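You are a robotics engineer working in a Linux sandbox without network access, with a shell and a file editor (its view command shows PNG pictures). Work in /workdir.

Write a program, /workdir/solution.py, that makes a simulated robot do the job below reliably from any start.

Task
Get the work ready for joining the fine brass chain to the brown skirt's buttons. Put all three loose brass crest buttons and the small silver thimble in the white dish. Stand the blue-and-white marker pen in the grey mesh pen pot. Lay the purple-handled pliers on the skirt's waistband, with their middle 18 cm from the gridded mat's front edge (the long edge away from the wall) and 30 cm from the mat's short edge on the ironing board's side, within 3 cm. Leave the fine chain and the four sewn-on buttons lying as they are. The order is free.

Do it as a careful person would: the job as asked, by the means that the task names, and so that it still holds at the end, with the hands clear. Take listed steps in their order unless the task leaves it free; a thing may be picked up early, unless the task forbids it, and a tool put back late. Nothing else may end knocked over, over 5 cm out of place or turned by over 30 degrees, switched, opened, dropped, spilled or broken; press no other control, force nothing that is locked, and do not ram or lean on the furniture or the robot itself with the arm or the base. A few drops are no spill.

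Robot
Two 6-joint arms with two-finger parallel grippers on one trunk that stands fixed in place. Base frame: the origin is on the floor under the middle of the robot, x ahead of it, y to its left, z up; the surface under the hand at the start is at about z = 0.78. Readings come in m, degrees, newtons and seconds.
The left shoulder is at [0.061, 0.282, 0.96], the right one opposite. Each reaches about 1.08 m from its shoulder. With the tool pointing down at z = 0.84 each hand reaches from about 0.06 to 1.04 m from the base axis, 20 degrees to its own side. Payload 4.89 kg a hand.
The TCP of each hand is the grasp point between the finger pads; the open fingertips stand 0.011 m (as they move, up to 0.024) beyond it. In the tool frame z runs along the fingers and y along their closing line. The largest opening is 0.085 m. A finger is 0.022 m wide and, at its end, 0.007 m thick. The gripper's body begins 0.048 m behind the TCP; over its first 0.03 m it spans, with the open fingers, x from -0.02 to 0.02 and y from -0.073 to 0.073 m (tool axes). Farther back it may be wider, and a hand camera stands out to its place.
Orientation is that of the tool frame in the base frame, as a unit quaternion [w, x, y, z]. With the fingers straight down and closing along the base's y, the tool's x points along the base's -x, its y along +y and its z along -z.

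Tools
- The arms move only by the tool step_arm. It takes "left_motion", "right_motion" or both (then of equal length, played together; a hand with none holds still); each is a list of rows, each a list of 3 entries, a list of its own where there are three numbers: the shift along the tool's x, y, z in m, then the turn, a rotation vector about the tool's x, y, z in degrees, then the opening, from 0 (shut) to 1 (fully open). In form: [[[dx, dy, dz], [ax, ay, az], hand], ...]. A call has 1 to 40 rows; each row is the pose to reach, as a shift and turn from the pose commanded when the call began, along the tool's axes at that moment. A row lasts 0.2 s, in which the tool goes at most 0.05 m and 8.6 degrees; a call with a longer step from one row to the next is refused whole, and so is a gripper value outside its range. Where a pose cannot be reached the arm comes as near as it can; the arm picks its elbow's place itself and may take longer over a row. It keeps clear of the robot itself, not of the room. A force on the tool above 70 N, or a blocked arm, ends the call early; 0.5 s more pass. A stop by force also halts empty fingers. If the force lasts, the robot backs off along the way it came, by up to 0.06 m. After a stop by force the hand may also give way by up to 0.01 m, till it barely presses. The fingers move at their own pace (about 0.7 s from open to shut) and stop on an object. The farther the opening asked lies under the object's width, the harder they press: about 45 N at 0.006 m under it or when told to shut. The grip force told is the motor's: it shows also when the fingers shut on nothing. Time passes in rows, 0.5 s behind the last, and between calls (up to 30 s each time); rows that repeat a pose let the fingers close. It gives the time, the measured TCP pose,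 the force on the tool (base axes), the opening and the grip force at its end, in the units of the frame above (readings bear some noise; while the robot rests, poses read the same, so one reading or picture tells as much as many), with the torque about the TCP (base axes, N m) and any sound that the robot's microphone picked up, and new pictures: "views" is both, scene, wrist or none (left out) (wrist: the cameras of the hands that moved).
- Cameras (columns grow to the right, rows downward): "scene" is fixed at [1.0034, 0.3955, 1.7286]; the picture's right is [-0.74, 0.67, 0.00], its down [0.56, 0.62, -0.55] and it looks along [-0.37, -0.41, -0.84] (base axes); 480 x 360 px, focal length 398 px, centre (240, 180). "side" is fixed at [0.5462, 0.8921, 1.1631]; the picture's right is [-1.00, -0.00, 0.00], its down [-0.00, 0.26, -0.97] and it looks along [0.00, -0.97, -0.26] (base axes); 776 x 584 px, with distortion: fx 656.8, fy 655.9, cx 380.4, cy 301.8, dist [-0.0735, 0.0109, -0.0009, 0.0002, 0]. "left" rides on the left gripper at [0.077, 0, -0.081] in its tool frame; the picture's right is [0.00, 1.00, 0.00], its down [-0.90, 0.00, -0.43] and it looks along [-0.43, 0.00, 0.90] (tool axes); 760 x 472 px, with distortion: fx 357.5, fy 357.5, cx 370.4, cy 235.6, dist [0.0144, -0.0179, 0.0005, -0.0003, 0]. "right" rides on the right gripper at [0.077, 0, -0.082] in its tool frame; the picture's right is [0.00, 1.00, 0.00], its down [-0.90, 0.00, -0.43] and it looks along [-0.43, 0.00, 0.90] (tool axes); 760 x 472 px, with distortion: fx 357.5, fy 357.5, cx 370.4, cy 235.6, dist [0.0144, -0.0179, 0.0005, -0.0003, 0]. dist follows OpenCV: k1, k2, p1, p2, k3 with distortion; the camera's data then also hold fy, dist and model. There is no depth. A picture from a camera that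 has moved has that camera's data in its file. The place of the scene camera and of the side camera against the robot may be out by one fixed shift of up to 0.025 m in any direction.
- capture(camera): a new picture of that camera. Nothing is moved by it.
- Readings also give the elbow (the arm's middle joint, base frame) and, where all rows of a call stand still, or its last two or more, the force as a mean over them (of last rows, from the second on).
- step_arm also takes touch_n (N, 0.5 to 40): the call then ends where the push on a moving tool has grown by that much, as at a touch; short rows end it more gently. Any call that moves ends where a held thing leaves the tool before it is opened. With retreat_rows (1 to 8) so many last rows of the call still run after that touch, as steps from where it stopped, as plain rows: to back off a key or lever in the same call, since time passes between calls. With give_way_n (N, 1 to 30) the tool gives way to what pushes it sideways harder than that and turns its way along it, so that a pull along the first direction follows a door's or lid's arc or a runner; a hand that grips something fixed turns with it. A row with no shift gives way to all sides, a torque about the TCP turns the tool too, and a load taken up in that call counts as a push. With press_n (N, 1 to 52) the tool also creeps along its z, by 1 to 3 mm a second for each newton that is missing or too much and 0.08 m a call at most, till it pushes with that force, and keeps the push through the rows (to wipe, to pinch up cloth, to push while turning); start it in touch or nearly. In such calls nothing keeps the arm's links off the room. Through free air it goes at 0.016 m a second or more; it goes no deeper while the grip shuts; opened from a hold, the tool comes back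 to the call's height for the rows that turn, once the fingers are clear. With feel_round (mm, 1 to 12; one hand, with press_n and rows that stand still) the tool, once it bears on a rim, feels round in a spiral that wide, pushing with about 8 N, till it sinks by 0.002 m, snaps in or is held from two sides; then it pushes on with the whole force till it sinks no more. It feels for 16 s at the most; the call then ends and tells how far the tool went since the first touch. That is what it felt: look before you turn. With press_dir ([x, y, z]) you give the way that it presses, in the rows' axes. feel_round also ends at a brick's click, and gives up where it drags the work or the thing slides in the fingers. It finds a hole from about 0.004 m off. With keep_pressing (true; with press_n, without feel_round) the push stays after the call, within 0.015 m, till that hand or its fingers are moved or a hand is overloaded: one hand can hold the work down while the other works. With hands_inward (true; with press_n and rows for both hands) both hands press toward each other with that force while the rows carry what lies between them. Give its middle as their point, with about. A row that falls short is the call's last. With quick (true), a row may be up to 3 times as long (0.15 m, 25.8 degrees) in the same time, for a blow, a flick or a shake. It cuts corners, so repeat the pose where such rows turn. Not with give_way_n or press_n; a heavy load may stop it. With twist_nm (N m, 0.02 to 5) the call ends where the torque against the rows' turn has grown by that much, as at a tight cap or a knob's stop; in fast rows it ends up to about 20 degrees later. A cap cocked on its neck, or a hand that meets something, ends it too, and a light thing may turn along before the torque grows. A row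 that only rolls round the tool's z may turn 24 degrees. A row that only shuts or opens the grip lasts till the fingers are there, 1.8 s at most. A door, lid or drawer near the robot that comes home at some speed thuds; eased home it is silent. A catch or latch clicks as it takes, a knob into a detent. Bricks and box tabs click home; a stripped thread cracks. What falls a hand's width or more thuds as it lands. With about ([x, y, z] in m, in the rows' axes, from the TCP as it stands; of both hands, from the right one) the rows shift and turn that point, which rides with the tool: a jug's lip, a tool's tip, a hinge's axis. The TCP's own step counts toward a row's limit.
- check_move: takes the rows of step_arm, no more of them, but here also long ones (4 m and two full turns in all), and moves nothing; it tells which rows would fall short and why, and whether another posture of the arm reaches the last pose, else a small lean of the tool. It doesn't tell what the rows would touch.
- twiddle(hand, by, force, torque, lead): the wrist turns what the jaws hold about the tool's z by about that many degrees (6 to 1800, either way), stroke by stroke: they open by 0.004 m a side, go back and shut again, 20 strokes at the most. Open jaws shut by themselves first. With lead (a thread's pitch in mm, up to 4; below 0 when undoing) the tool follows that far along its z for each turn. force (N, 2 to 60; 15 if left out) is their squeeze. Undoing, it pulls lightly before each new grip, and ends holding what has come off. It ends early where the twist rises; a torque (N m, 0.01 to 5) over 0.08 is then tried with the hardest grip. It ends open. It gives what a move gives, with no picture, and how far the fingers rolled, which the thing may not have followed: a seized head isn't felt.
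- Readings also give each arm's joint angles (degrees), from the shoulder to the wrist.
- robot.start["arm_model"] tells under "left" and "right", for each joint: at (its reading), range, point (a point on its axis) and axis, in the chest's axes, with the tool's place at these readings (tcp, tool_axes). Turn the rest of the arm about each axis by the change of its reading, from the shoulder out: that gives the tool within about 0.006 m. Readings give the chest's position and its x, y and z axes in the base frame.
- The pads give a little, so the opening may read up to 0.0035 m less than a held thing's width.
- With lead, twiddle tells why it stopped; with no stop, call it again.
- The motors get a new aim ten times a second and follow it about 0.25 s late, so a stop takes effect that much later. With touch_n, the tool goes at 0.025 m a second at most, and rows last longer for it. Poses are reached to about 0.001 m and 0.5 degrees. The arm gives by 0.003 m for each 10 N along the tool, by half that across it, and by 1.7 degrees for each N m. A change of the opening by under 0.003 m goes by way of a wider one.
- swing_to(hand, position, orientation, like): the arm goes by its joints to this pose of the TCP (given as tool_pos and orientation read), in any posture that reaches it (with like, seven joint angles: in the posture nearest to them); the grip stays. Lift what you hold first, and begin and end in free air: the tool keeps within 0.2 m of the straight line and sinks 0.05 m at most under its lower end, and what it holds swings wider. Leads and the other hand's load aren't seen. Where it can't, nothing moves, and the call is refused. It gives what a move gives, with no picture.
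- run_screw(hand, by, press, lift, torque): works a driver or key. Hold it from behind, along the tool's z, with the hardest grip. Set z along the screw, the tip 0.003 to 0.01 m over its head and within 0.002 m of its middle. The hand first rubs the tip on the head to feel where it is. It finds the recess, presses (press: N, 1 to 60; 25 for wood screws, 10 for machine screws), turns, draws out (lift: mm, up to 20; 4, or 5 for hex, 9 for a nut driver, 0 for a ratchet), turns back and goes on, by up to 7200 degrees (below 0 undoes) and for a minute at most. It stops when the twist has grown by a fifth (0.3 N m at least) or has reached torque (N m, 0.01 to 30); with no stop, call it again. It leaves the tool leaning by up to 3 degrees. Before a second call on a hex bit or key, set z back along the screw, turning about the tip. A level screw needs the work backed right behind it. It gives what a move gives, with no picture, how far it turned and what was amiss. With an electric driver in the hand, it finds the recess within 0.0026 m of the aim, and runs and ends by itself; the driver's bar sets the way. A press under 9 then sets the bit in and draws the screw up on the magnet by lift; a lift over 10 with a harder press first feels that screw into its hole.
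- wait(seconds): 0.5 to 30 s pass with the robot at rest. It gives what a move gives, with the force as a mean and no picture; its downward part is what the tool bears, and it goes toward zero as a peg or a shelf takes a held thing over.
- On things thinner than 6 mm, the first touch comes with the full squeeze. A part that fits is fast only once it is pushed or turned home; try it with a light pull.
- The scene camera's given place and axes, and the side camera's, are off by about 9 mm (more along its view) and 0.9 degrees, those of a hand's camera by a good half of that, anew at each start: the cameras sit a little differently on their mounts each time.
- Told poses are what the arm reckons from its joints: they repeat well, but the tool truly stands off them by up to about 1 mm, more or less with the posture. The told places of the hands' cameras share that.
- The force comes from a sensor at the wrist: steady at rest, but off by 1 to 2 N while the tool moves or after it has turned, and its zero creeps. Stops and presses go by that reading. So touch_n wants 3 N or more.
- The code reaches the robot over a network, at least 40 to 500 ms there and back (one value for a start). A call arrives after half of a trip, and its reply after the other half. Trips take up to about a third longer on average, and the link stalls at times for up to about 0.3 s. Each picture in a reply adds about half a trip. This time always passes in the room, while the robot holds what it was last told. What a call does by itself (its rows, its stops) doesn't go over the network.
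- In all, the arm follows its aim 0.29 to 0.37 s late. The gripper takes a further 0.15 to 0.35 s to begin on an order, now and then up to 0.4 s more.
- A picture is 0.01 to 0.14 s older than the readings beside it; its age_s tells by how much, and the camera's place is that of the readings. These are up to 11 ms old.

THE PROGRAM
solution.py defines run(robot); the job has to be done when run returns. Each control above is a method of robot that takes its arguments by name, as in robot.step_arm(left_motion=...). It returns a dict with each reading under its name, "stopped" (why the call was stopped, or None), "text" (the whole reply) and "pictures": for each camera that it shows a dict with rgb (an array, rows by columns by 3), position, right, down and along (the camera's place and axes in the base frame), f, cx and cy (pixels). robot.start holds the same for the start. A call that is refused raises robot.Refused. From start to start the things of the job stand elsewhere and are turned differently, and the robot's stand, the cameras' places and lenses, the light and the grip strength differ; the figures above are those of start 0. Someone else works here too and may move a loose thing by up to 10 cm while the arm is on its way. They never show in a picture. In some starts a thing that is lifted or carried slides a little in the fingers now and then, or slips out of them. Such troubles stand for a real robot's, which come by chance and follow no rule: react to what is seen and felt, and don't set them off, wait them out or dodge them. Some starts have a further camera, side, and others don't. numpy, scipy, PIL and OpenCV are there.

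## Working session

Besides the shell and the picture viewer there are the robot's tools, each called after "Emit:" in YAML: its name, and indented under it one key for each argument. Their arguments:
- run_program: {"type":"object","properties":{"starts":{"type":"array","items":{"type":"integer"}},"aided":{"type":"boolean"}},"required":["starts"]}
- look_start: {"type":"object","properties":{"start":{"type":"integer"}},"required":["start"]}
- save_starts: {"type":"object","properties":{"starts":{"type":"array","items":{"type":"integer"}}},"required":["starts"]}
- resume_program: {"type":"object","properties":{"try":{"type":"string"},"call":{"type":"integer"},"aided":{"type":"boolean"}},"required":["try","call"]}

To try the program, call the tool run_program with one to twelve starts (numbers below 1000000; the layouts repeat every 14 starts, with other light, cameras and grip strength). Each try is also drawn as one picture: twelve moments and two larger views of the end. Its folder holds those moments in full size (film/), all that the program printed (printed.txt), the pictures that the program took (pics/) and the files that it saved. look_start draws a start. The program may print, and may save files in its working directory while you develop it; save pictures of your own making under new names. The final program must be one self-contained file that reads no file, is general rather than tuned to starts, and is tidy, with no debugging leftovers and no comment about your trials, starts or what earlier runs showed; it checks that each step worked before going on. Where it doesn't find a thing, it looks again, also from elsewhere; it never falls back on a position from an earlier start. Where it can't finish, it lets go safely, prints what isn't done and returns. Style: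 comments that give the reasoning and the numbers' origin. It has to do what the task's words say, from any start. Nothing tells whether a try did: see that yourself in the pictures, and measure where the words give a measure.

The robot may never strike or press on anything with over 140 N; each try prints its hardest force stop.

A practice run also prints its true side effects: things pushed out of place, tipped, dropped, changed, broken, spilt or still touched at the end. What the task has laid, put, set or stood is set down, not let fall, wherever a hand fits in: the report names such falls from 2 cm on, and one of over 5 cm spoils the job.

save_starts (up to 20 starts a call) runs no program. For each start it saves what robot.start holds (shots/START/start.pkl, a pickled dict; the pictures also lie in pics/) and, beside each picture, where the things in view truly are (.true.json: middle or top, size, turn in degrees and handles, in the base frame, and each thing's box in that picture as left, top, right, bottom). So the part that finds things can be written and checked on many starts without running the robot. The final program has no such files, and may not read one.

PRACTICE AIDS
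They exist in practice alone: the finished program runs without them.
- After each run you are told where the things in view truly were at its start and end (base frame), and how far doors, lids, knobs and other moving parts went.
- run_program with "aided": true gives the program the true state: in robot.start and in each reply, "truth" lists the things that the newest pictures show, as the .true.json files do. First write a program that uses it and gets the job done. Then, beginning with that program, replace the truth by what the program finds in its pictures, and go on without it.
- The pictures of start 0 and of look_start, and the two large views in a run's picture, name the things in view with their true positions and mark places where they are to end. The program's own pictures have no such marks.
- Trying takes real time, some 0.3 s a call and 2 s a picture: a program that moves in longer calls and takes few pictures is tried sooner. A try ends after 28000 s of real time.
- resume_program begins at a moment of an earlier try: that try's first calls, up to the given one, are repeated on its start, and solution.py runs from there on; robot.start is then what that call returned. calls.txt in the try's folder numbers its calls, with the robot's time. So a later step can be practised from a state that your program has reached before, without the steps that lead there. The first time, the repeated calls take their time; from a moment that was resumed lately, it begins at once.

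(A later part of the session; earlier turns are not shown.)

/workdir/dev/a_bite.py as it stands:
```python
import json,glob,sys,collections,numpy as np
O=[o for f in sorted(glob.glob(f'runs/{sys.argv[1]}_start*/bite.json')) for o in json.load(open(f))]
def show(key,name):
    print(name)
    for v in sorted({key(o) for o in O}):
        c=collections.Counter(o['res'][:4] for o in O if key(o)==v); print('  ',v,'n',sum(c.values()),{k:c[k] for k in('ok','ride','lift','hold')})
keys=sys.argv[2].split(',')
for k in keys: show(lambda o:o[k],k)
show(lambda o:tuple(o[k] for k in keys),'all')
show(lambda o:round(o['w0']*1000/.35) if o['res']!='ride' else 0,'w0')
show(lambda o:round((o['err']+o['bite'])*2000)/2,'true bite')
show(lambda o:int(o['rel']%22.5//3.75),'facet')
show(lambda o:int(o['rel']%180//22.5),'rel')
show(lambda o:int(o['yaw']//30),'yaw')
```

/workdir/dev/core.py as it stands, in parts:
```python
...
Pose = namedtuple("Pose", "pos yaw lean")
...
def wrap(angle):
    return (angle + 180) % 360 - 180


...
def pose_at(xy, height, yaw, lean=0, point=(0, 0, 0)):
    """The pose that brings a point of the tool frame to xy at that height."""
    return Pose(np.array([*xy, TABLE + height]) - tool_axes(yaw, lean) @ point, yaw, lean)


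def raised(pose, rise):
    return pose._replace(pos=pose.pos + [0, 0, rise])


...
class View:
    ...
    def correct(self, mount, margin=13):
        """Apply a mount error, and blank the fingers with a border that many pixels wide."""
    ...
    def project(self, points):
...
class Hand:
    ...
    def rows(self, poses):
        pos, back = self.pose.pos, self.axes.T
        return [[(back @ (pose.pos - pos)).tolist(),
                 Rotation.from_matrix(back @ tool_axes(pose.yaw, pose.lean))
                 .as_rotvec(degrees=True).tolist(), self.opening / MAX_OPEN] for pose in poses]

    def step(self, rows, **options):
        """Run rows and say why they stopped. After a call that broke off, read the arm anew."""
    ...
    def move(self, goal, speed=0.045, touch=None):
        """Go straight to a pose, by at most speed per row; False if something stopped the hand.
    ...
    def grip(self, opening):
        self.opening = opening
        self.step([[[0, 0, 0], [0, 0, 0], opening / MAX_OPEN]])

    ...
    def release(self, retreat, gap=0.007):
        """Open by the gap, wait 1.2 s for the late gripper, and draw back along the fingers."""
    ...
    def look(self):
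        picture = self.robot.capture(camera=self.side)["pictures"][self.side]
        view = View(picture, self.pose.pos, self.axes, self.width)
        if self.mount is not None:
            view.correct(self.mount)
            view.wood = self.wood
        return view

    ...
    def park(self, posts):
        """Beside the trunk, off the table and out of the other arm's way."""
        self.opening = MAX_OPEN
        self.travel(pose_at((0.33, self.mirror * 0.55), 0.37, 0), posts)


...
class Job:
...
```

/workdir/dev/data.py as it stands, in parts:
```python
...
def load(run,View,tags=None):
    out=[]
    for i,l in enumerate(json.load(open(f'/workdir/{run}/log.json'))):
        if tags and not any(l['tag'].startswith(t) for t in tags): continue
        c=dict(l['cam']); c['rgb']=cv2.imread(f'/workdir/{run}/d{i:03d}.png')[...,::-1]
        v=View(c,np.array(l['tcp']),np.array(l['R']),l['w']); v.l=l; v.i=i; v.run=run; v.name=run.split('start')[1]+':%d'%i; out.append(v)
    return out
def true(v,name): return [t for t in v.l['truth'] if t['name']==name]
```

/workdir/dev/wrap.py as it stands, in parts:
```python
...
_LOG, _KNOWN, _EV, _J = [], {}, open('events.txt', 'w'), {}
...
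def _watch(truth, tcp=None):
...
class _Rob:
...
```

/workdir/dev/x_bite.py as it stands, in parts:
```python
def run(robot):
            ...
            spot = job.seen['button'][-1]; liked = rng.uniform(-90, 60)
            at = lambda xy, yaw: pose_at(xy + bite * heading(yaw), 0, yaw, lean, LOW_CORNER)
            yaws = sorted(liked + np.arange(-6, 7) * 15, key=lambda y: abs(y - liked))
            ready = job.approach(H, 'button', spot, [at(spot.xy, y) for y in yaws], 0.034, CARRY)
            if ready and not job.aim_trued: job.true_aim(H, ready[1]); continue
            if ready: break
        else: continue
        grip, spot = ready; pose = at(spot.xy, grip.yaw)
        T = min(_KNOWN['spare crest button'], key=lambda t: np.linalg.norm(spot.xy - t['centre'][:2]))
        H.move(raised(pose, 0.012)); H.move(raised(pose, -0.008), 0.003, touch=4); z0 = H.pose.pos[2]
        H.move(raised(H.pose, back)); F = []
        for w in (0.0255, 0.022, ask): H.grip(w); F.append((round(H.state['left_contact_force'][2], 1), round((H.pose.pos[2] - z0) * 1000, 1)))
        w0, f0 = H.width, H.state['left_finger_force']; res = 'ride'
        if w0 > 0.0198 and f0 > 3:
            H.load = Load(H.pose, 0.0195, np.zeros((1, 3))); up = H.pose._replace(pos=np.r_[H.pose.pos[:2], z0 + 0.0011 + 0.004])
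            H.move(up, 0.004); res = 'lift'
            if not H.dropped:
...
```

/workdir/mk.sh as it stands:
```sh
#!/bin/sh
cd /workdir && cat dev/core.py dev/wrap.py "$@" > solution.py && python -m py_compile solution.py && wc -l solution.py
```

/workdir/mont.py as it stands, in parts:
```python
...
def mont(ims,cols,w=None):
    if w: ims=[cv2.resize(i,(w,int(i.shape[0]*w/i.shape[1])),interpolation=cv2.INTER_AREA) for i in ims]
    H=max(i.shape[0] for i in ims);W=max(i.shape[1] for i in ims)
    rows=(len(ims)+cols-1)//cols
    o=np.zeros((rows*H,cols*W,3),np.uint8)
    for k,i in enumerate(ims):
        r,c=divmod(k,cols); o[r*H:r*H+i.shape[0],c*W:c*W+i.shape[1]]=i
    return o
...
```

```bash
cd /workdir; python dev/a_bite.py 019 lean,back,bite | head -48; python - <<'E'
import json,glob,numpy as np
for f in sorted(glob.glob('runs/019_start*/bite.json')):
    for o in json.load(open(f)):
        if o['res'][:4] in('hold','lift'): print(f[-12:-10],o['lean'],o['back'],o['bite'],o['res'],o['F'][1:],'w %.1f f %.0f'%(o['w0']*1e3,o['f0']),'facet %.0f'%(o['rel']%22.5),'err %.1f'%(o['err']*1e3),'yaw %.0f'%o['yaw'],o['at'])
E
```

```text
lean
   4 n 72 {'ok': 24, 'ride': 45, 'lift': 0, 'hold': 3}
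   7 n 72 {'ok': 47, 'ride': 16, 'lift': 1, 'hold': 8}
back
   0.0006 n 72 {'ok': 39, 'ride': 28, 'lift': 0, 'hold': 5}
   0.0011 n 72 {'ok': 32, 'ride': 33, 'lift': 1, 'hold': 6}
bite
   0.0012 n 72 {'ok': 37, 'ride': 28, 'lift': 0, 'hold': 7}
   0.0024 n 72 {'ok': 34, 'ride': 33, 'lift': 1, 'hold': 4}
all
   (4, 0.0006, 0.0012) n 18 {'ok': 9, 'ride': 8, 'lift': 0, 'hold': 1}
   (4, 0.0006, 0.0024) n 18 {'ok': 4, 'ride': 14, 'lift': 0, 'hold': 0}
   (4, 0.0011, 0.0012) n 18 {'ok': 3, 'ride': 13, 'lift': 0, 'hold': 2}
   (4, 0.0011, 0.0024) n 18 {'ok': 8, 'ride': 10, 'lift': 0, 'hold': 0}
   (7, 0.0006, 0.0012) n 18 {'ok': 13, 'ride': 3, 'lift': 0, 'hold': 2}
   (7, 0.0006, 0.0024) n 18 {'ok': 13, 'ride': 3, 'lift': 0, 'hold': 2}
   (7, 0.0011, 0.0012) n 18 {'ok': 12, 'ride': 4, 'lift': 0, 'hold': 2}
   (7, 0.0011, 0.0024) n 18 {'ok': 9, 'ride': 6, 'lift': 1, 'hold': 2}
w0
   0 n 61 {'ok': 0, 'ride': 61, 'lift': 0, 'hold': 0}
   57 n 1 {'ok': 1, 'ride': 0, 'lift': 0, 'hold': 0}
   58 n 3 {'ok': 3, 'ride': 0, 'lift': 0, 'hold': 0}
   59 n 46 {'ok': 40, 'ride': 0, 'lift': 1, 'hold': 5}
   60 n 17 {'ok': 17, 'ride': 0, 'lift': 0, 'hold': 0}
   61 n 16 {'ok': 10, 'ride': 0, 'lift': 0, 'hold': 6}
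true bite
   0.0 n 2 {'ok': 2, 'ride': 0, 'lift': 0, 'hold': 0}
   0.5 n 9 {'ok': 4, 'ride': 4, 'lift': 0, 'hold': 1}
   1.0 n 22 {'ok': 12, 'ride': 9, 'lift': 0, 'hold': 1}
   1.5 n 23 {'ok': 9, 'ride': 11, 'lift': 0, 'hold': 3}
   2.0 n 36 {'ok': 18, 'ride': 14, 'lift': 1, 'hold': 3}
   2.5 n 27 {'ok': 13, 'ride': 13, 'lift': 0, 'hold': 1}
   3.0 n 16 {'ok': 9, 'ride': 6, 'lift': 0, 'hold': 1}
   3.5 n 6 {'ok': 3, 'ride': 2, 'lift': 0, 'hold': 1}
   4.0 n 3 {'ok': 1, 'ride': 2, 'lift': 0, 'hold': 0}
facet
   0 n 18 {'ok': 6, 'ride': 8, 'lift': 0, 'hold': 4}
   1 n 28 {'ok': 11, 'ride': 16, 'lift': 0, 'hold': 1}
   2 n 19 {'ok': 14, 'ride': 5, 'lift': 0, 'hold': 0}
   3 n 27 {'ok': 23, 'ride': 2, 'lift': 0, 'hold': 2}
   4 n 28 {'ok': 15, 'ride': 10, 'lift': 1, 'hold': 2}
   5 n 24 {'ok': 2, 'ride': 20, 'lift': 0, 'hold': 2}
rel
   0 n 28 {'ok': 17, 'ride': 8, 'lift': 0, 'hold': 3}
   1 n 6 {'ok': 1, 'ride': 4, 'lift': 0, 'hold': 1}
   2 n 20 {'ok': 6, 'ride': 13, 'lift': 1, 'hold': 0}
   3 n 6 {'ok': 1, 'ride': 5, 'lift': 0, 'hold': 0}
   4 n 22 {'ok': 13, 'ride': 7, 'lift': 0, 'hold': 2}
30 7 0.0006 0.0024 hold2 [[0.8, 0.6], [0.5, 0.7]] w 21.2 f 10 facet 20 err 1.1 yaw 40 [0.78, 0.25, 0.785]
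30 7 0.0011 0.0024 hold0 [[-0.8, 1.0], [-0.7, 1.0]] w 20.8 f 5 facet 7 err 0.6 yaw 2 [0.765, 0.21, 0.785]
30 4 0.0011 0.0012 hold1 [[-0.2, 1.2], [0.3, 1.3]] w 20.8 f 7 facet 14 err 0.8 yaw 49 [0.783, 0.254, 0.785]
30 4 0.0011 0.0012 hold0 [[0.4, 0.9], [2.0, 1.4]] w 20.8 f 6 facet 17 err 0.3 yaw -28 [0.784, 0.258, 0.785]
31 7 0.0006 0.0012 hold2 [[0.3, 1.0], [2.4, 1.0]] w 21.3 f 7 facet 3 err 0.5 yaw 47 [0.78, 0.301, 0.785]
31 7 0.0011 0.0012 hold2 [[0.6, 1.1], [0.6, 1.1]] w 21.3 f 7 facet 3 err -0.0 yaw -86 [0.78, 0.297, 0.785]
31 4 0.0006 0.0012 hold0 [[0.0, 1.1], [0.6, 1.2]] w 20.7 f 6 facet 14 err 0.4 yaw 52 [0.766, 0.26, 0.785]
32 7 0.0011 0.0024 hold2 [[-0.4, 1.1], [-0.6, 1.0]] w 21.2 f 8 facet 2 err 0.1 yaw -46 [0.78, 0.25, 0.785]
32 7 0.0006 0.0012 hold2 [[0.4, 0.7], [0.2, 0.8]] w 21.2 f 8 facet 2 err 0.9 yaw 42 [0.784, 0.247, 0.785]
34 7 0.0011 0.0024 lift [[0.2, 1.2], [1.1, 1.3]] w 20.8 f 8 facet 19 err -0.3 yaw -88 [0.834, 0.312, 0.785]
34 7 0.0011 0.0012 hold1 [[-0.4, 1.0], [-0.2, 1.1]] w 20.8 f 9 facet 16 err -0.6 yaw 54 [0.763, 0.263, 0.785]
35 7 0.0006 0.0024 hold0 [[0.2, 0.9], [-0.1, 1.0]] w 21.2 f 7 facet 22 err -0.5 yaw -67 [0.73, 0.25, 0.785]
```

```bash
cd /workdir && ls runs/011_start5 runs/011_start5/pics | head -20; ls dev/*.py v | head -60; python - <<'E'
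import sys; sys.path[:0]=['dev','.']
from core import *; from data import *; from mont import mont
ims=[]
for r in ('runs/019_start30','runs/019_start32','runs/019_start33','runs/018_start28'):
    V=load(r,View)
    for v in V[7:13]:
        v.correct(np.array(v.l['mount'])); t=min(true(v,'spare crest button'),key=lambda t:np.linalg.norm(np.subtract(t['centre'],v.l['tcp'])))
        u,w=np.int32(v.project(np.array(t['centre']))); c=v.rgb[w-30:w+30,u-30:u+30][...,::-1]
        c=cv2.resize(c,(240,240),interpolation=cv2.INTER_CUBIC); R=np.array(v.l['R']); cv2.putText(c,'%.0f'%((np.degrees(np.arctan2(-R[0,1],R[1,1]))-t['yaw'])%180),(3,15),0,.5,(0,0,255),1); ims.append(c)
cv2.imwrite('v/a.png',mont(ims,6))
E
```

```text
runs/011_start5:
calls.txt
d000.png
film
film.png
log.json
pics
printed.txt
solution.py

runs/011_start5/pics:
000_left.json
000_left.png
000_right.json
000_right.png
000_scene.json
000_scene.png
000_side.json
000_side.png
002_left.json
dev/a_bite.py
dev/base0.py
dev/collect.py
dev/collect2.py
dev/cols.py
dev/core.py
dev/crops.py
dev/data.py
dev/t_cal.py
dev/t_calx.py
dev/t_cand.py
dev/t_cand2.py
dev/t_chk.py
dev/t_core.py
dev/t_det.py
dev/t_err.py
dev/t_pl.py
dev/t_pot.py
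dev/t_ring.py
dev/t_sh.py
dev/t_th.py
dev/t_th2.py
dev/v1.py
dev/v1x.py
dev/v2.py
dev/v3.py
dev/vis0.py
dev/wrap.py
dev/x_bite.py

v:
a.png
b.png
c.png
d.png
```

```bash
cd /workdir && tail -42 runs/011_start5/solution.py | cut -c1-260
```

```text
        if np.linalg.norm(C(n,i)-b)>.003: continue
        H.move([*b[:2],.825])
        if np.linalg.norm(C(n,i)-b)>.003: H.move([*b[:2],.86]); continue
        if n=='thimble': H.move([*b[:2],.812],step=.004,touch_n=4); H.grip(.012); ok=H.w>.014
        else:
            H.move([*b[:2],.795],step=.003,touch_n=4); H.move(H.p+[0,0,.0012])
            for w in (.0255,.022,.016): H.grip(w)
            ok=H.w>.0195
        print('grasp',n,H.w,H.r[H.side+'_finger_force'],ok)
        if ok:
            H.dz=H.p[2]-KNOWN[n][i]['foot_top_z'][0]; take(H,n); H.move([*b[:2],.86],step=.02); return
        H.grip(.036); H.move([*b[:2],.86])
def put_small(H,q,z,n,i):
    H.move([*q[:2],.86],step=.03); H.move([*q[:2],z+H.dz+.015]); r=H.move([*q[:2],z+H.dz],step=.003,touch_n=3)
    H.held_was=H.held; H.held=None; H.grip(H.w+.005); H.move([*q[:2],.86],step=.02)
    print('put',n,'touch' if r['stopped'] else '',np.round((C(n,i)-q)*1000),KNOWN[n][i]['centre'][2],KNOWN[n][i]['tilt'])
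IDS= {(0.48, 0.2896): 0, (0.4936, 0.2651): 1, (0.587, 0.3245): 2, (0.4965, 0.2587): 3, (0.524, 0.199): 4, (0.5738, 0.3202): 5, (0.616, 0.305): 6, (0.4886, 0.2768): 7, (0.4836, 0.2832): 8, (0.6649, 0.4602): 9, (0.5154, 0.2207): 10, (0.5356, 0.1654): 11, (0.5294
def run(robot):
    S=IDS[tuple(robot.start['left_tool_pos'][:2])]
    L=Hand(robot,'left'); watch(L); B='spare crest button'; i=int(np.argmax([t['centre'][0] for t in KNOWN[B]]))
    lean={4:20,10:10,11:35}.get(S,0); out=[]
    b=C(B,i); L.move([*b[:2],.85],-75,lean); L.pic('x')
    for yaw in np.arange(-75,91,11):
        R=axes(yaw,lean); tip=R@[.011*(lean>0)*-1,0,.024]
        if lean and (R@[.011,0,.024])[2]<tip[2]: tip=R@[.011,0,.024]
        b=C(B,i); p=np.array([*b[:2],.782])-tip+(R[:,0]*.008 if S==7 else 0)
        L.ask=.034; L.move(p+[0,0,.007],yaw,lean); L.move(p-[0,0,.008],step=.003,touch_n=4); z=L.p[2]
        up={2:-.003,5:.0042,8:.002,3:0,9:.0012}.get(S,.0012); rel=(KNOWN[B][i]['yaw']-yaw)%360
        if up: L.move(L.p+[0,0,up])
        if S==5: seq=(.008,.001)
        elif S==1: seq=(.0255,.022,0)
        elif S==9: seq=(.0255,.022,.012)
        elif S in(3,6): seq=(.0255,.022)if S==3 else(.0255,)
        else: seq=(.0255,.022,.016)
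        for a in seq: L.grip(a)
        if S==3: L.ask=.016; L.r=robot.step_arm(left_motion=[[[0,0,0],[0,0,0],.022/.0853]]*6+[[[0,0,0],[0,0,0],.016/.0853]]*4,press_n=15)
        if S==6: L.ask=.016; L.r=robot.step_arm(left_motion=[[[0,0,0],[0,0,0],w/.0853] for w in np.linspace(.0225,.016,14)])
        w1=L.w; z1=L.p[2]; L.move([*L.p[:2],z+.014],step=.01); dz=C(B,i)[2]-.785
        out.append('%d:%.1f/%.1f%s'%(rel,w1*1000,L.w*1000,'+' if dz>.006 and L.w>L.ask+.001 else '-'))
        if dz>.006: L.move([*L.p[:2],z1+.001],step=.01)
        L.grip(.034)
    print(S,' '.join(out))
```

View /workdir/v/a.png

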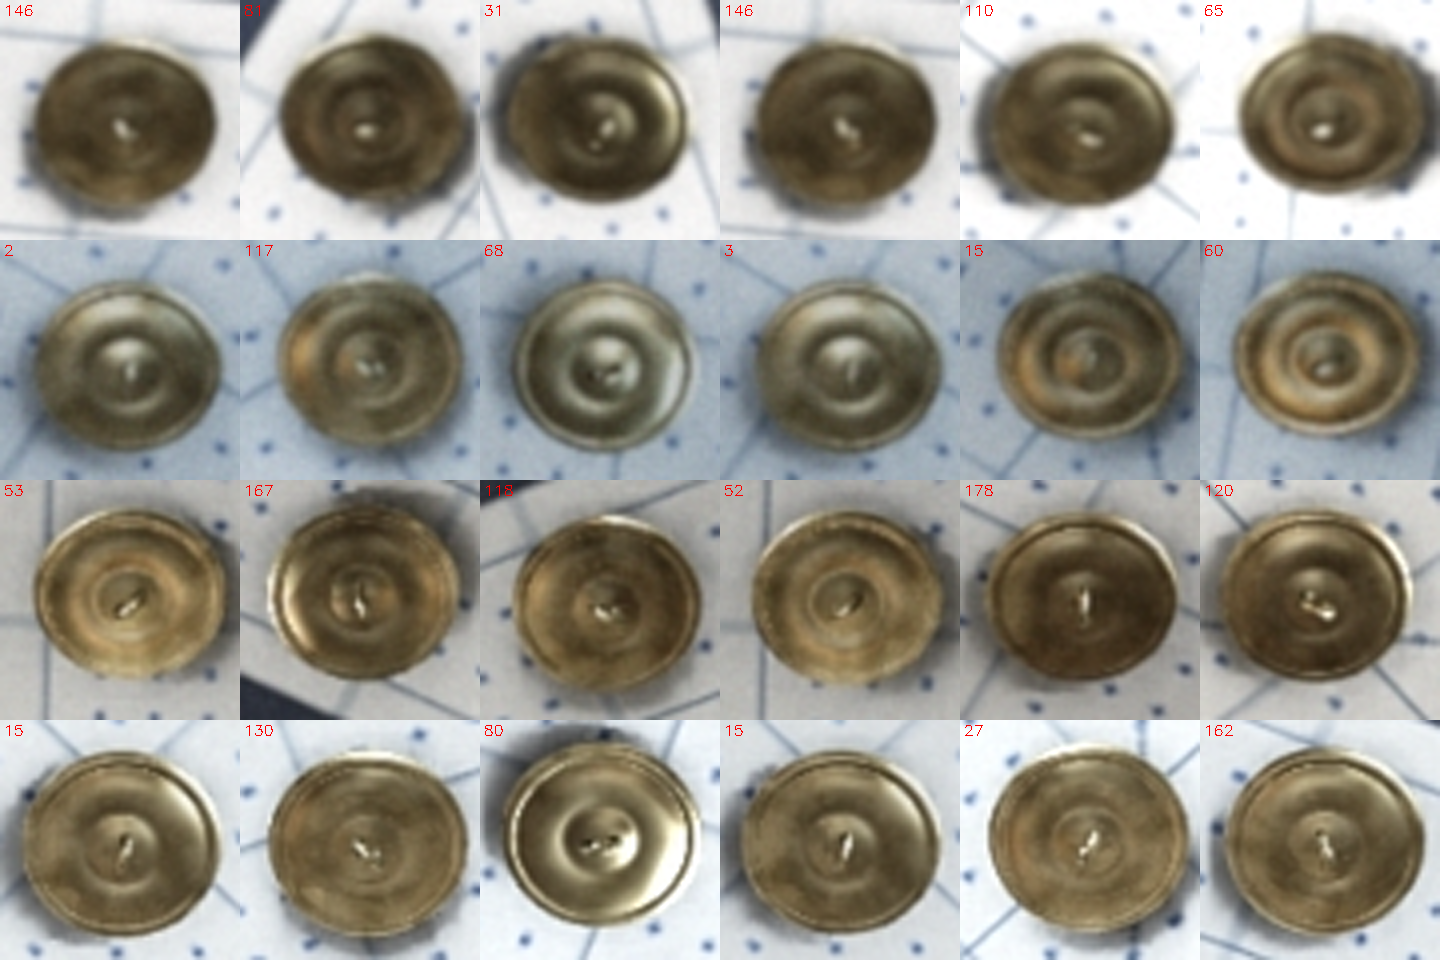

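```bash
cd /workdir && cat > dev/x_shank.py <<'E'


def run(robot):
    robot = _Rob(robot); _watch(robot.start.get('truth') or [])
    job = Job(robot); H = job.left; B = 'spare crest button'
    job.right.park([])
    H.move(pose_at(np.mean([t['centre'][:2] for t in _KNOWN[B]], 0), 0.15, 0)); H.look()
    rng = np.random.default_rng(int(abs(robot.start['left_tool_pos'][0]) * 1e6))
    combos = list(itertools.product((0.0046, 0.0052, 0.0058), (0, 30, 60, 90), (0.0, 0.0003)))
    out = []
    for n, k in enumerate(rng.permutation(len(combos))):
        up, rel, ask = combos[k]; i = n % 3; T = _KNOWN[B][i]
        if T['tilt'] < 170: continue
        yaw = wrap(2 * (T['yaw'] + rel * rng.choice([-1, 1]) + 15)) / 2 - 15
        pose = pose_at(T['centre'][:2], 0.023, yaw); H.opening = 0.03
        H.move(raised(pose, 0.03)); H.move(raised(pose, 0.012)); H.move(raised(pose, -0.008), 0.003, touch=4); z0 = H.pose.pos[2]
        H.move(raised(H.pose, up)); F = []
        for w in (0.006, ask): H.grip(w); F.append((round(H.state['left_contact_force'][2], 1), round((H.pose.pos[2] - z0) * 1000, 1)))
        w0, f0 = H.width, H.state['left_finger_force']; low = H.pose._replace(pos=np.r_[H.pose.pos[:2], z0 + up])
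        top = raised(low, 0.005); H.move(top, 0.004); held = lambda: _KNOWN[B][i]['centre'][2] > 0.7865
        res = 'ok' if held() else 'ride' if w0 < 0.0007 else 'lift'; ws = [H.width]
        for j in range(5 * held()):
            ps = [Pose(top.pos + [0.006 * np.sin(t * 1.3), 0.006 * np.sin(t * 0.9), 0], top.yaw + 12 * np.sin(t * np.pi / 6), 0) for t in range(1, 13)] + [top]
            H.step(H.rows(ps)); ws.append(H.width)
            if not held(): res = 'hold%d' % j; break
        tilt = _KNOWN[B][i]['tilt']
        H.move(raised(low, 0.0005), 0.004); H.release(0.02)
        out.append(dict(up=up, a=rel, ask=ask, res=res, w0=w0, ws=ws, f0=f0, F=F, rel=(yaw - T['yaw']) % 360, yaw=yaw, err=0, bite=0, tilt=tilt, z0=z0, moved=np.subtract(_KNOWN[B][i]['centre'], T['centre']).tolist()))
        json.dump(out, open('bite.json', 'w'))
    print(*[o['res'] for o in out])
E
./mk.sh dev/x_shank.py
```

```text
1203 solution.py
```

Emit:
run_program:
  starts: [30,31,32]
  aided: true

```text
start 30: the program ran to its end; ended at 403 s after 236 calls; force stops 0; side effects: none; picture: runs/020_start30/film.png
truly, at the start (base frame, m): spare crest button middle [0.78, 0.25, 0.785], turned -70.0 degrees; white dish middle [0.513, 0.36, 0.79], turned -97.0 degrees; spare crest button middle [0.765, 0.21, 0.785], turned 40.0 degrees; spare crest button middle [0.835, 0.26, 0.785], turned -150.0 degrees; thimble middle [0.529, 0.531, 0.791], turned 100.0 degrees; fabric marker middle [0.57, -0.13, 0.789], turned 161.0 degrees; pen pot middle [0.621, -0.417, 0.829], turned 144.0 degrees; chain-nose pliers middle [0.62, 0.073, 0.784], turned 0.0 degrees; gathered skirt middle [0.992, -0.155, 0.786], its own corners [[0.848, -0.002, 0.789], [0.864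, -0.311, 0.788], [1.247, -0.427, 0.783], [1.24, 0.106, 0.783]], 100% lying open; fine brass chain middle [0.918, -0.088, 0.788]; chain-nose pliers grip middle [0.618, 0.094, 0.783], turned to 17.0 degrees (shut 17.0, open 0.0)
truly, at the end (base frame, m): spare crest button middle [0.78, 0.249, 0.785], turned -69.0 degrees; white dish middle [0.513, 0.36, 0.79], turned -97.0 degrees; spare crest button middle [0.765, 0.211, 0.785], turned 39.0 degrees; spare crest button middle [0.836, 0.259, 0.785], turned -152.0 degrees; thimble middle [0.529, 0.531, 0.791], turned 100.0 degrees; fabric marker middle [0.57, -0.13, 0.789], turned 161.0 degrees; pen pot middle [0.621, -0.417, 0.829], turned 144.0 degrees; chain-nose pliers middle [0.62, 0.073, 0.784], turned 0.0 degrees; gathered skirt middle [0.992, -0.155, 0.786], its own corners [[0.848, -0.002, 0.789], [0.864, -0.311, 0.788], [1.247, -0.427, 0.783], [1.24, 0.106, 0.783]], 100% lying open; fine brass chain middle [0.918, -0.088, 0.788]; marking chalk middle [0.973, 0.233, 0.786], turned -70.0 degrees; thread spool middle [0.92, 0.405, 0.801], turned -90.0 degrees; thread spool middle [0.98, 0.41, 0.801], turned -90.0 degrees; chain-nose pliers grip middle [0.618, 0.094, 0.783], turned to 17.0 degrees (shut 17.0, open 0.0); notebook middle [0.87, 0.57, 0.786], turned -84.0 degrees; lint roller middle [1.06, 0.53, 0.806], turned -86.0 degrees
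truly, parts that move: chain-nose pliers grip turns from 17 (shut) to 0 (open) degrees: 17 at the start, 17 to 17 on the way, 17 at the end
ride ride ride ride ride ride ride ride ride ride ride ride ride ride ride ride ride ride ride ride ride ride ride ride

start 31: the program ran to its end; ended at 431 s after 233 calls; force stops 0; side effects: none; picture: runs/020_start31/film.png
truly, at the start (base frame, m): spare crest button middle [0.78, 0.3, 0.785], turned -70.0 degrees; white dish middle [0.554, 0.273, 0.79], turned -140.0 degrees; spare crest button middle [0.765, 0.26, 0.785], turned 40.0 degrees; spare crest button middle [0.835, 0.31, 0.785], turned -150.0 degrees; thimble middle [0.688, 0.483, 0.791], turned 101.0 degrees; fabric marker middle [0.579, -0.11, 0.789], turned 170.0 degrees; pen pot middle [0.512, -0.369, 0.829], turned -10.0 degrees; chain-nose pliers middle [0.628, -0.002, 0.784], turned 0.0 degrees; gathered skirt middle [0.992, -0.105, 0.786], its own corners [[0.848, 0.048, 0.789], [0.864, -0.261, 0.788], [1.247, -0.377, 0.783], [1.24, 0.156, 0.783]], 100% lying open; fine brass chain middle [0.918, -0.038, 0.788]; chain-nose pliers grip middle [0.626, 0.019, 0.783], turned to 17.0 degrees (shut 17.0, open 0.0); thread spool middle [0.92, 0.455, 0.801], turned -90.0 degrees
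truly, at the end (base frame, m): spare crest button middle [0.782, 0.3, 0.785], turned -72.0 degrees; white dish middle [0.554, 0.273, 0.79], turned -140.0 degrees; spare crest button middle [0.766, 0.261, 0.785], turned 40.0 degrees; spare crest button middle [0.835, 0.311, 0.785], turned -149.0 degrees; thimble middle [0.688, 0.483, 0.791], turned 101.0 degrees; fabric marker middle [0.579, -0.11, 0.789], turned 170.0 degrees; pen pot middle [0.512, -0.369, 0.829], turned -10.0 degrees; chain-nose pliers middle [0.628, -0.002, 0.784], turned 0.0 degrees; gathered skirt middle [0.992, -0.105, 0.786], its own corners [[0.848, 0.048, 0.789], [0.864, -0.261, 0.788], [1.247, -0.377, 0.783], [1.24, 0.156, 0.783]], 100% lying open; fine brass chain middle [0.918, -0.038, 0.788]; marking chalk middle [0.973, 0.283, 0.786], turned -70.0 degrees; thread spool middle [0.92, 0.455, 0.801], turned -90.0 degrees; thread spool middle [0.98, 0.46, 0.801], turned -90.0 degrees; notebook middle [0.87, 0.62, 0.786], turned -84.0 degrees; lint roller middle [1.06, 0.58, 0.806], turned -86.0 degrees; ruler middle [1.15, 0.39, 0.781], turned 0.0 degrees
truly, parts that move: chain-nose pliers grip turns from 17 (shut) to 0 (open) degrees: 17 at the start, 17 to 17 on the way, 17 at the end
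ride ride ride ride ride ride ride ride ride ride ride ride ride ride ride ride ride ride ride ride ride ride ride ride

start 32: the program ran to its end; ended at 455 s after 236 calls; force stops 0; side effects: none; picture: runs/020_start32/film.png
truly, at the start (base frame, m): spare crest button middle [0.78, 0.25, 0.785], turned -70.0 degrees; white dish middle [0.62, 0.301, 0.79], turned 178.0 degrees; spare crest button middle [0.765, 0.21, 0.785], turned 40.0 degrees; spare crest button middle [0.835, 0.26, 0.785], turned -150.0 degrees; thimble middle [0.594, 0.074, 0.791], turned -11.0 degrees; fabric marker middle [0.542, -0.274, 0.789], turned -67.0 degrees; pen pot middle [0.647, -0.32, 0.829], turned -101.0 degrees; chain-nose pliers middle [0.636, -0.055, 0.784], turned 0.0 degrees; gathered skirt middle [0.992, -0.155, 0.786], its own corners [[0.848, -0.002, 0.789], [0.864, -0.312, 0.788], [1.247, -0.427, 0.783], [1.24, 0.105, 0.783]], 100% lying open; fine brass chain middle [0.918, -0.088, 0.788]; chain-nose pliers grip middle [0.634, -0.034, 0.783], turned to 17.0 degrees (shut 17.0, open 0.0)
truly, at the end (base frame, m): spare crest button middle [0.783, 0.255, 0.785], turned -57.0 degrees; white dish middle [0.62, 0.301, 0.79], turned 178.0 degrees; spare crest button middle [0.765, 0.209, 0.785], turned 40.0 degrees; spare crest button middle [0.838, 0.26, 0.785], turned -151.0 degrees; thimble middle [0.594, 0.074, 0.791], turned -11.0 degrees; fabric marker middle [0.542, -0.274, 0.789], turned -67.0 degrees; pen pot middle [0.647, -0.32, 0.829], turned -101.0 degrees; chain-nose pliers middle [0.636, -0.055, 0.784], turned 0.0 degrees; gathered skirt middle [0.992, -0.155, 0.786], its own corners [[0.848, -0.002, 0.789], [0.864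, -0.312, 0.788], [1.247, -0.427, 0.783], [1.24, 0.105, 0.783]], 100% lying open; fine brass chain middle [0.918, -0.088, 0.788]; marking chalk middle [0.973, 0.233, 0.786], turned -70.0 degrees; thread spool middle [0.92, 0.405, 0.801], turned -90.0 degrees; thread spool middle [0.98, 0.41, 0.801], turned -90.0 degrees; notebook middle [0.87, 0.57, 0.786], turned -84.0 degrees; lint roller middle [1.06, 0.53, 0.806], turned -86.0 degrees; ruler middle [1.15, 0.34, 0.781], turned 0.0 degrees
truly, parts that move: chain-nose pliers grip turns from 17 (shut) to 0 (open) degrees: 17 at the start, 17 to 17 on the way, 17 at the end
ride ride ride hold2 ride ride ride ride ride ride ride ride ride ride ride ride ride ride ride ride ride ride ride ride
```

```bash
cd /workdir; python - <<'E'
import json,glob,numpy as np
for f in sorted(glob.glob('runs/020_start3[02]/bite.json')):
    for o in sorted(json.load(open(f)),key=lambda o:(o['up'],o['a']))[::2]+[o for o in json.load(open(f)) if o['res']!='ride']:
        print(f[-12:-10],o['up'],o['a'],o['ask'],o['res'],o['F'],'w %.1f f %.0f'%(o['w0']*1e3,o['f0']),'z0 %.4f'%o['z0'],np.round(o['moved'],3))
E
```

```text
30 0.0046 0 0.0003 ride [[-0.6, 4.6], [1.7, 5.3]] w 0.0 f 26 z0 0.8059 [0. 0. 0.]
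30 0.0046 30 0.0 ride [[-0.9, 4.1], [1.8, 5.3]] w 0.0 f 26 z0 0.8058 [0. 0. 0.]
30 0.0046 60 0.0003 ride [[-1.0, 4.8], [0.8, 5.3]] w 0.0 f 28 z0 0.8060 [ 0.    -0.001  0.   ]
30 0.0046 90 0.0003 ride [[0.3, 4.9], [2.8, 5.5]] w 0.0 f 26 z0 0.8058 [0. 0. 0.]
30 0.0052 0 0.0003 ride [[-0.7, 5.3], [-0.7, 5.5]] w 0.0 f 26 z0 0.8059 [0. 0. 0.]
30 0.0052 30 0.0003 ride [[0.1, 4.9], [1.4, 5.4]] w 0.0 f 26 z0 0.8059 [ 0.    -0.001  0.   ]
30 0.0052 60 0.0003 ride [[0.3, 4.8], [1.3, 5.1]] w 0.0 f 26 z0 0.8061 [0. 0. 0.]
30 0.0052 90 0.0 ride [[-0.3, 4.9], [1.0, 5.3]] w 0.0 f 26 z0 0.8060 [0. 0. 0.]
30 0.0058 0 0.0 ride [[-0.9, 6.0], [-0.6, 6.0]] w 0.0 f 29 z0 0.8056 [0. 0. 0.]
30 0.0058 30 0.0 ride [[-0.5, 5.4], [-0.1, 5.5]] w 0.0 f 29 z0 0.8059 [0.001 0.    0.   ]
30 0.0058 60 0.0 ride [[-0.4, 5.6], [0.3, 5.7]] w 0.0 f 26 z0 0.8059 [0. 0. 0.]
30 0.0058 90 0.0003 ride [[-0.3, 5.5], [0.2, 5.6]] w 0.0 f 26 z0 0.8059 [0. 0. 0.]
32 0.0046 0 0.0003 hold2 [[-0.3, 4.3], [-0.2, 4.3]] w 0.4 f 34 z0 0.8056 [0.003 0.005 0.   ]
32 0.0046 30 0.0 ride [[0.1, 4.4], [2.3, 5.1]] w 0.0 f 32 z0 0.8057 [ 0.    -0.001  0.   ]
32 0.0046 60 0.0 ride [[0.1, 4.7], [1.8, 5.4]] w 0.0 f 32 z0 0.8057 [0. 0. 0.]
32 0.0046 90 0.0003 ride [[-1.1, 4.2], [1.6, 5.2]] w 0.0 f 32 z0 0.8057 [0. 0. 0.]
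32 0.0052 0 0.0 ride [[-1.4, 5.0], [-0.9, 5.1]] w 0.0 f 32 z0 0.8058 [0. 0. 0.]
32 0.0052 30 0.0 ride [[0.2, 5.6], [0.0, 5.6]] w 0.0 f 32 z0 0.8055 [0. 0. 0.]
32 0.0052 60 0.0 ride [[-0.9, 5.2], [0.7, 5.5]] w 0.0 f 32 z0 0.8057 [0. 0. 0.]
32 0.0052 90 0.0003 ride [[-0.1, 5.1], [1.2, 5.3]] w 0.0 f 32 z0 0.8059 [0. 0. 0.]
32 0.0058 0 0.0003 ride [[0.2, 5.6], [0.2, 5.6]] w 0.0 f 34 z0 0.8057 [0. 0. 0.]
32 0.0058 30 0.0 ride [[0.1, 5.7], [0.1, 5.7]] w 0.0 f 30 z0 0.8057 [0. 0. 0.]
32 0.0058 60 0.0003 ride [[-0.3, 5.7], [-0.6, 5.7]] w 0.0 f 34 z0 0.8055 [0. 0. 0.]
32 0.0058 90 0.0 ride [[0.0, 5.8], [0.2, 5.8]] w 0.0 f 34 z0 0.8057 [0. 0. 0.]
32 0.0046 0 0.0003 hold2 [[-0.3, 4.3], [-0.2, 4.3]] w 0.4 f 34 z0 0.8056 [0.003 0.005 0.   ]
```

```bash
cd /workdir && sed -i 's/itertools.product((0.0046, 0.0052, 0.0058), (0, 30, 60, 90), (0.0, 0.0003))/itertools.product((0.0022, 0.0028, 0.0034, 0.0040), (0, 15, 30, 55, 90), (0.0,))/; s/for w in (0.006, ask): H.grip/for w in (0.012, 0.006, ask): H.grip/' dev/x_shank.py && ./mk.sh dev/x_shank.py
```

```text
1203 solution.py
```

Emit:
run_program:
  starts: [30,31,32]
  aided: true

```text
start 30: the program ran to its end; ended at 567 s after 264 calls; force stops 0; side effects: none; picture: runs/021_start30/film.png
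truly, at the start (base frame, m): spare crest button middle [0.78, 0.25, 0.785], turned -70.0 degrees; white dish middle [0.513, 0.36, 0.79], turned -97.0 degrees; spare crest button middle [0.765, 0.21, 0.785], turned 40.0 degrees; spare crest button middle [0.835, 0.26, 0.785], turned -150.0 degrees; thimble middle [0.529, 0.531, 0.791], turned 100.0 degrees; fabric marker middle [0.57, -0.13, 0.789], turned 161.0 degrees; pen pot middle [0.621, -0.417, 0.829], turned 144.0 degrees; chain-nose pliers middle [0.62, 0.073, 0.784], turned 0.0 degrees; gathered skirt middle [0.992, -0.155, 0.786], its own corners [[0.848, -0.002, 0.789], [0.864, -0.311, 0.788], [1.247, -0.427, 0.783], [1.24, 0.106, 0.783]], 100% lying open; fine brass chain middle [0.918, -0.088, 0.788]; chain-nose pliers grip middle [0.618, 0.094, 0.783], turned to 17.0 degrees (shut 17.0, open 0.0)
truly, at the end (base frame, m): spare crest button middle [0.778, 0.249, 0.785], turned -62.0 degrees; white dish middle [0.513, 0.36, 0.79], turned -97.0 degrees; spare crest button middle [0.764, 0.212, 0.785], turned 47.0 degrees; spare crest button middle [0.838, 0.264, 0.785], turned -157.0 degrees; thimble middle [0.529, 0.531, 0.791], turned 100.0 degrees; fabric marker middle [0.57, -0.13, 0.789], turned 161.0 degrees; pen pot middle [0.621, -0.417, 0.829], turned 144.0 degrees; chain-nose pliers middle [0.62, 0.073, 0.784], turned 0.0 degrees; gathered skirt middle [0.992, -0.155, 0.786], its own corners [[0.848, -0.002, 0.789], [0.864, -0.311, 0.788], [1.247, -0.427, 0.783], [1.24, 0.106, 0.783]], 100% lying open; fine brass chain middle [0.918, -0.088, 0.788]; chain-nose pliers grip middle [0.618, 0.094, 0.783], turned to 17.0 degrees (shut 17.0, open 0.0); marking chalk middle [0.973, 0.233,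 0.786], turned -70.0 degrees; thread spool middle [0.92, 0.405, 0.801], turned -90.0 degrees; thread spool middle [0.98, 0.41, 0.801], turned -90.0 degrees; sewn crest button middle [0.87, -0.111, 0.786], turned -89.0 degrees; notebook middle [0.87, 0.57, 0.786], turned -84.0 degrees
truly, parts that move: chain-nose pliers grip turns from 17 (shut) to 0 (open) degrees: 17 at the start, 17 to 17 on the way, 17 at the end
ride ok ok lift ok ok ok ride ok ok ok ride ride ok ok ok ride ride ride ride

start 31: the program ran to its end; ended at 577 s after 268 calls; force stops 0; side effects: none; picture: runs/021_start31/film.png
truly, at the start (base frame, m): spare crest button middle [0.78, 0.3, 0.785], turned -70.0 degrees; white dish middle [0.554, 0.273, 0.79], turned -140.0 degrees; spare crest button middle [0.765, 0.26, 0.785], turned 40.0 degrees; spare crest button middle [0.835, 0.31, 0.785], turned -150.0 degrees; thimble middle [0.688, 0.483, 0.791], turned 101.0 degrees; fabric marker middle [0.579, -0.11, 0.789], turned 170.0 degrees; pen pot middle [0.512, -0.369, 0.829], turned -10.0 degrees; chain-nose pliers middle [0.628, -0.002, 0.784], turned 0.0 degrees; gathered skirt middle [0.992, -0.105, 0.786], its own corners [[0.848, 0.048, 0.789], [0.864, -0.261, 0.788], [1.247, -0.377, 0.783], [1.24, 0.156, 0.783]], 100% lying open; fine brass chain middle [0.918, -0.038, 0.788]; chain-nose pliers grip middle [0.626, 0.019, 0.783], turned to 17.0 degrees (shut 17.0, open 0.0); thread spool middle [0.92, 0.455, 0.801], turned -90.0 degrees
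truly, at the end (base frame, m): spare crest button middle [0.781, 0.301, 0.785], turned -57.0 degrees; white dish middle [0.554, 0.273, 0.79], turned -140.0 degrees; spare crest button middle [0.774, 0.269, 0.785], turned 46.0 degrees; spare crest button middle [0.836, 0.308, 0.785], turned -143.0 degrees; thimble middle [0.688, 0.483, 0.791], turned 101.0 degrees; fabric marker middle [0.579, -0.11, 0.789], turned 170.0 degrees; pen pot middle [0.512, -0.369, 0.829], turned -10.0 degrees; chain-nose pliers middle [0.628, -0.002, 0.784], turned 0.0 degrees; gathered skirt middle [0.992, -0.105, 0.786], its own corners [[0.848, 0.048, 0.789], [0.864, -0.261, 0.788], [1.247, -0.377, 0.783], [1.24, 0.156, 0.783]], 100% lying open; fine brass chain middle [0.918, -0.038, 0.788]; marking chalk middle [0.973, 0.283, 0.786], turned -70.0 degrees; thread spool middle [0.92, 0.455, 0.801], turned -90.0 degrees; thread spool middle [0.98, 0.46, 0.801], turned -90.0 degrees; chain-nose pliers grip middle [0.626, 0.019, 0.783], turned to 17.0 degrees (shut 17.0, open 0.0); sewn crest button middle [0.87, -0.061, 0.786], turned -89.0 degrees; sewn crest button middle [0.905, -0.059, 0.786], turned -58.0 degrees
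truly, parts that move: chain-nose pliers grip turns from 17 (shut) to 0 (open) degrees: 17 at the start, 17 to 17 on the way, 17 at the end
ride lift ok ride hold4 ok ride ok ok ride ride ok ok ride ok ok ok ok ride ride

start 32: the program ran to its end; ended at 627 s after 264 calls; force stops 0; side effects: none; picture: runs/021_start32/film.png
truly, at the start (base frame, m): spare crest button middle [0.78, 0.25, 0.785], turned -70.0 degrees; white dish middle [0.62, 0.301, 0.79], turned 178.0 degrees; spare crest button middle [0.765, 0.21, 0.785], turned 40.0 degrees; spare crest button middle [0.835, 0.26, 0.785], turned -150.0 degrees; thimble middle [0.594, 0.074, 0.791], turned -11.0 degrees; fabric marker middle [0.542, -0.274, 0.789], turned -67.0 degrees; pen pot middle [0.647, -0.32, 0.829], turned -101.0 degrees; chain-nose pliers middle [0.636, -0.055, 0.784], turned 0.0 degrees; gathered skirt middle [0.992, -0.155, 0.786], its own corners [[0.848, -0.002, 0.789], [0.864, -0.312, 0.788], [1.247, -0.427, 0.783], [1.24, 0.105, 0.783]], 100% lying open; fine brass chain middle [0.918, -0.088, 0.788]; chain-nose pliers grip middle [0.634, -0.034, 0.783], turned to 17.0 degrees (shut 17.0, open 0.0)
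truly, at the end (base frame, m): spare crest button middle [0.78, 0.256, 0.785], turned -69.0 degrees; white dish middle [0.62, 0.301, 0.79], turned 178.0 degrees; spare crest button middle [0.764, 0.208, 0.785], turned 59.0 degrees; spare crest button middle [0.836, 0.254, 0.785], turned -160.0 degrees; thimble middle [0.594, 0.074, 0.791], turned -11.0 degrees; fabric marker middle [0.542, -0.274, 0.789], turned -67.0 degrees; pen pot middle [0.647, -0.32, 0.829], turned -101.0 degrees; chain-nose pliers middle [0.636, -0.055, 0.784], turned 0.0 degrees; gathered skirt middle [0.992, -0.155, 0.786], its own corners [[0.848, -0.002, 0.789], [0.864, -0.312, 0.788], [1.247, -0.427, 0.783], [1.24, 0.105, 0.783]], 100% lying open; fine brass chain middle [0.918, -0.088, 0.788]; marking chalk middle [0.973, 0.233, 0.786], turned -70.0 degrees; thread spool middle [0.92, 0.405, 0.801], turned -90.0 degrees; chain-nose pliers grip middle [0.634, -0.034, 0.783], turned to 17.0 degrees (shut 17.0, open 0.0); thread spool middle [0.98, 0.41, 0.801], turned -90.0 degrees; sewn crest button middle [0.87, -0.111, 0.786], turned -89.0 degrees; sewn crest button middle [0.905, -0.11, 0.786], turned -58.0 degrees
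truly, parts that move: chain-nose pliers grip turns from 17 (shut) to 0 (open) degrees: 17 at the start, 17 to 17 on the way, 17 at the end
ride ride ok ok ride ok ok ok ok ride lift lift ok ride ride ok ok ride ok ok
```

```bash
cd /workdir; python - <<'E'
import json,glob,numpy as np
O=[dict(o,s=f[-12:-10]) for f in sorted(glob.glob('runs/021_start*/bite.json')) for o in json.load(open(f))]
for o in sorted(O,key=lambda o:(o['up'],o['a'])):
    print(o['s'],o['up'],o['a'],o['res'],*['%.0f/%.1f'%tuple(f) for f in o['F']],'w %.1f %.1f'%(o['w0']*1e3,o['ws'][-1]*1e3),o['tilt'])
E
```

```text
30 0.0022 0 ok 2/2.8 3/3.0 3/3.1 w 0.8 0.8 180
31 0.0022 0 ok 2/2.8 3/3.0 3/3.1 w 0.9 0.9 180
32 0.0022 0 ok 2/2.7 3/2.9 2/3.1 w 0.8 0.8 180
30 0.0022 15 ok 2/3.0 1/2.9 2/3.1 w 1.3 1.3 180
31 0.0022 15 ok 2/3.2 3/3.2 3/3.3 w 1.2 1.2 180
32 0.0022 15 ok 3/3.0 5/4.2 4/4.2 w 11.6 11.6 164
30 0.0022 30 ok 2/3.1 1/3.2 -0/3.3 w 1.7 1.3 179
31 0.0022 30 ok 2/3.3 4/3.7 4/3.7 w 12.3 12.3 165
32 0.0022 30 ok 3/3.1 2/3.1 3/3.2 w 1.2 1.2 180
30 0.0022 55 ride 1/3.1 0/3.2 4/5.3 w 0.0 0.0 180
31 0.0022 55 lift 3/3.1 3/3.1 3/3.2 w 3.3 0.0 180
32 0.0022 55 lift 2/3.1 2/3.1 2/3.3 w 3.2 0.0 180
30 0.0022 90 ok 1/2.7 3/2.9 3/3.0 w 3.6 3.6 180
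31 0.0022 90 ok 1/2.7 2/2.9 3/3.2 w 3.6 3.6 179
32 0.0022 90 ok 1/2.5 2/2.7 2/2.8 w 3.6 3.6 180
30 0.0028 0 ok -0/2.9 -0/3.3 -0/3.5 w 0.8 0.8 180
31 0.0028 0 ok -0/2.8 0/3.0 0/3.2 w 0.9 0.9 179
32 0.0028 0 ok -1/3.2 -1/3.2 -0/3.2 w 0.8 0.8 180
30 0.0028 15 ok 1/2.9 1/3.1 1/3.2 w 1.3 1.3 179
31 0.0028 15 ok -0/3.0 -0/3.2 2/3.3 w 1.2 1.2 179
32 0.0028 15 ok -1/2.9 -1/3.1 1/3.1 w 1.2 1.2 180
30 0.0028 30 lift 0/2.9 0/3.1 2/3.9 w 1.3 0.0 180
31 0.0028 30 ride -0/3.0 0/3.2 4/5.1 w 0.0 0.0 180
32 0.0028 30 lift 0/3.0 0/3.2 3/3.8 w 1.2 0.0 180
30 0.0028 55 ride -0/3.1 -0/3.1 4/5.2 w 0.0 0.0 180
31 0.0028 55 ride 0/2.1 0/2.3 4/4.5 w 0.0 0.0 180
32 0.0028 55 ride -0/3.1 -0/3.3 6/5.2 w 0.0 0.0 180
30 0.0028 90 ok 0/3.2 0/3.3 -0/3.3 w 3.6 3.6 180
31 0.0028 90 ok -1/2.8 -1/3.0 -1/3.1 w 3.6 3.6 180
32 0.0028 90 ok 0/3.0 1/3.2 1/3.3 w 3.6 3.6 180
30 0.0034 0 ok -1/3.8 -1/3.8 -0/3.9 w 0.8 0.8 179
31 0.0034 0 ok -1/2.9 0/3.1 -0/3.2 w 0.9 0.9 180
32 0.0034 0 ok -0/3.2 -1/3.2 -0/3.3 w 0.8 0.8 177
30 0.0034 15 ok 0/3.0 1/3.1 1/3.1 w 1.3 1.3 180
31 0.0034 15 ok -0/3.1 -1/3.1 -1/3.2 w 1.2 1.2 180
32 0.0034 15 ok -0/3.0 -0/3.1 0/3.2 w 1.2 1.2 180
30 0.0034 30 ride -0/3.1 0/3.2 4/5.1 w 0.0 0.0 180
31 0.0034 30 ok -0/2.9 0/3.0 0/3.3 w 1.2 1.2 178
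32 0.0034 30 ok -0/3.2 -0/3.2 -0/3.3 w 1.2 1.2 180
30 0.0034 55 ride -1/3.2 -0/3.3 1/5.7 w 0.0 0.0 180
31 0.0034 55 ride -1/3.1 -1/3.2 3/5.4 w 0.0 0.0 180
32 0.0034 55 ride 0/3.0 0/3.0 5/5.2 w 0.0 0.0 180
30 0.0034 90 ok -0/3.0 0/3.3 -0/3.3 w 3.6 3.6 180
31 0.0034 90 hold4 -2/3.1 -2/3.2 -2/3.3 w 3.6 0.0 180
32 0.0034 90 ok 0/3.2 -0/3.3 0/3.4 w 3.6 3.6 180
30 0.004 0 ok -1/3.9 -1/4.0 -1/3.9 w 0.8 0.4 180
31 0.004 0 ride -0/4.1 -0/4.1 2/5.3 w 0.0 0.0 180
32 0.004 0 ride 0/4.3 0/4.3 3/5.4 w 0.0 0.0 180
30 0.004 15 ride -1/4.0 -0/4.0 2/5.2 w 0.0 0.0 180
31 0.004 15 ride -1/4.0 -1/4.1 1/5.3 w 0.0 0.0 180
32 0.004 15 ride 0/4.1 0/4.1 3/5.3 w 0.0 0.0 180
30 0.004 30 ride -1/3.4 -1/3.4 3/5.2 w 0.0 0.0 180
31 0.004 30 ride -1/4.0 -1/4.0 3/5.4 w 0.0 0.0 180
32 0.004 30 ride 0/4.2 0/4.2 4/5.2 w 0.0 0.0 180
30 0.004 55 ride -0/3.6 -0/3.6 3/5.5 w 0.0 0.0 180
31 0.004 55 ride -1/4.1 -1/4.1 2/5.2 w 0.0 0.0 180
32 0.004 55 ride -0/4.4 -0/4.4 3/5.4 w 0.0 0.0 180
30 0.004 90 ride 0/4.5 -0/4.5 4/5.3 w 0.0 0.0 180
31 0.004 90 ride -1/3.7 -1/3.6 1/4.1 w 0.0 0.0 180
32 0.004 90 ride 0/3.9 -0/3.9 3/5.3 w 0.0 0.0 180
```

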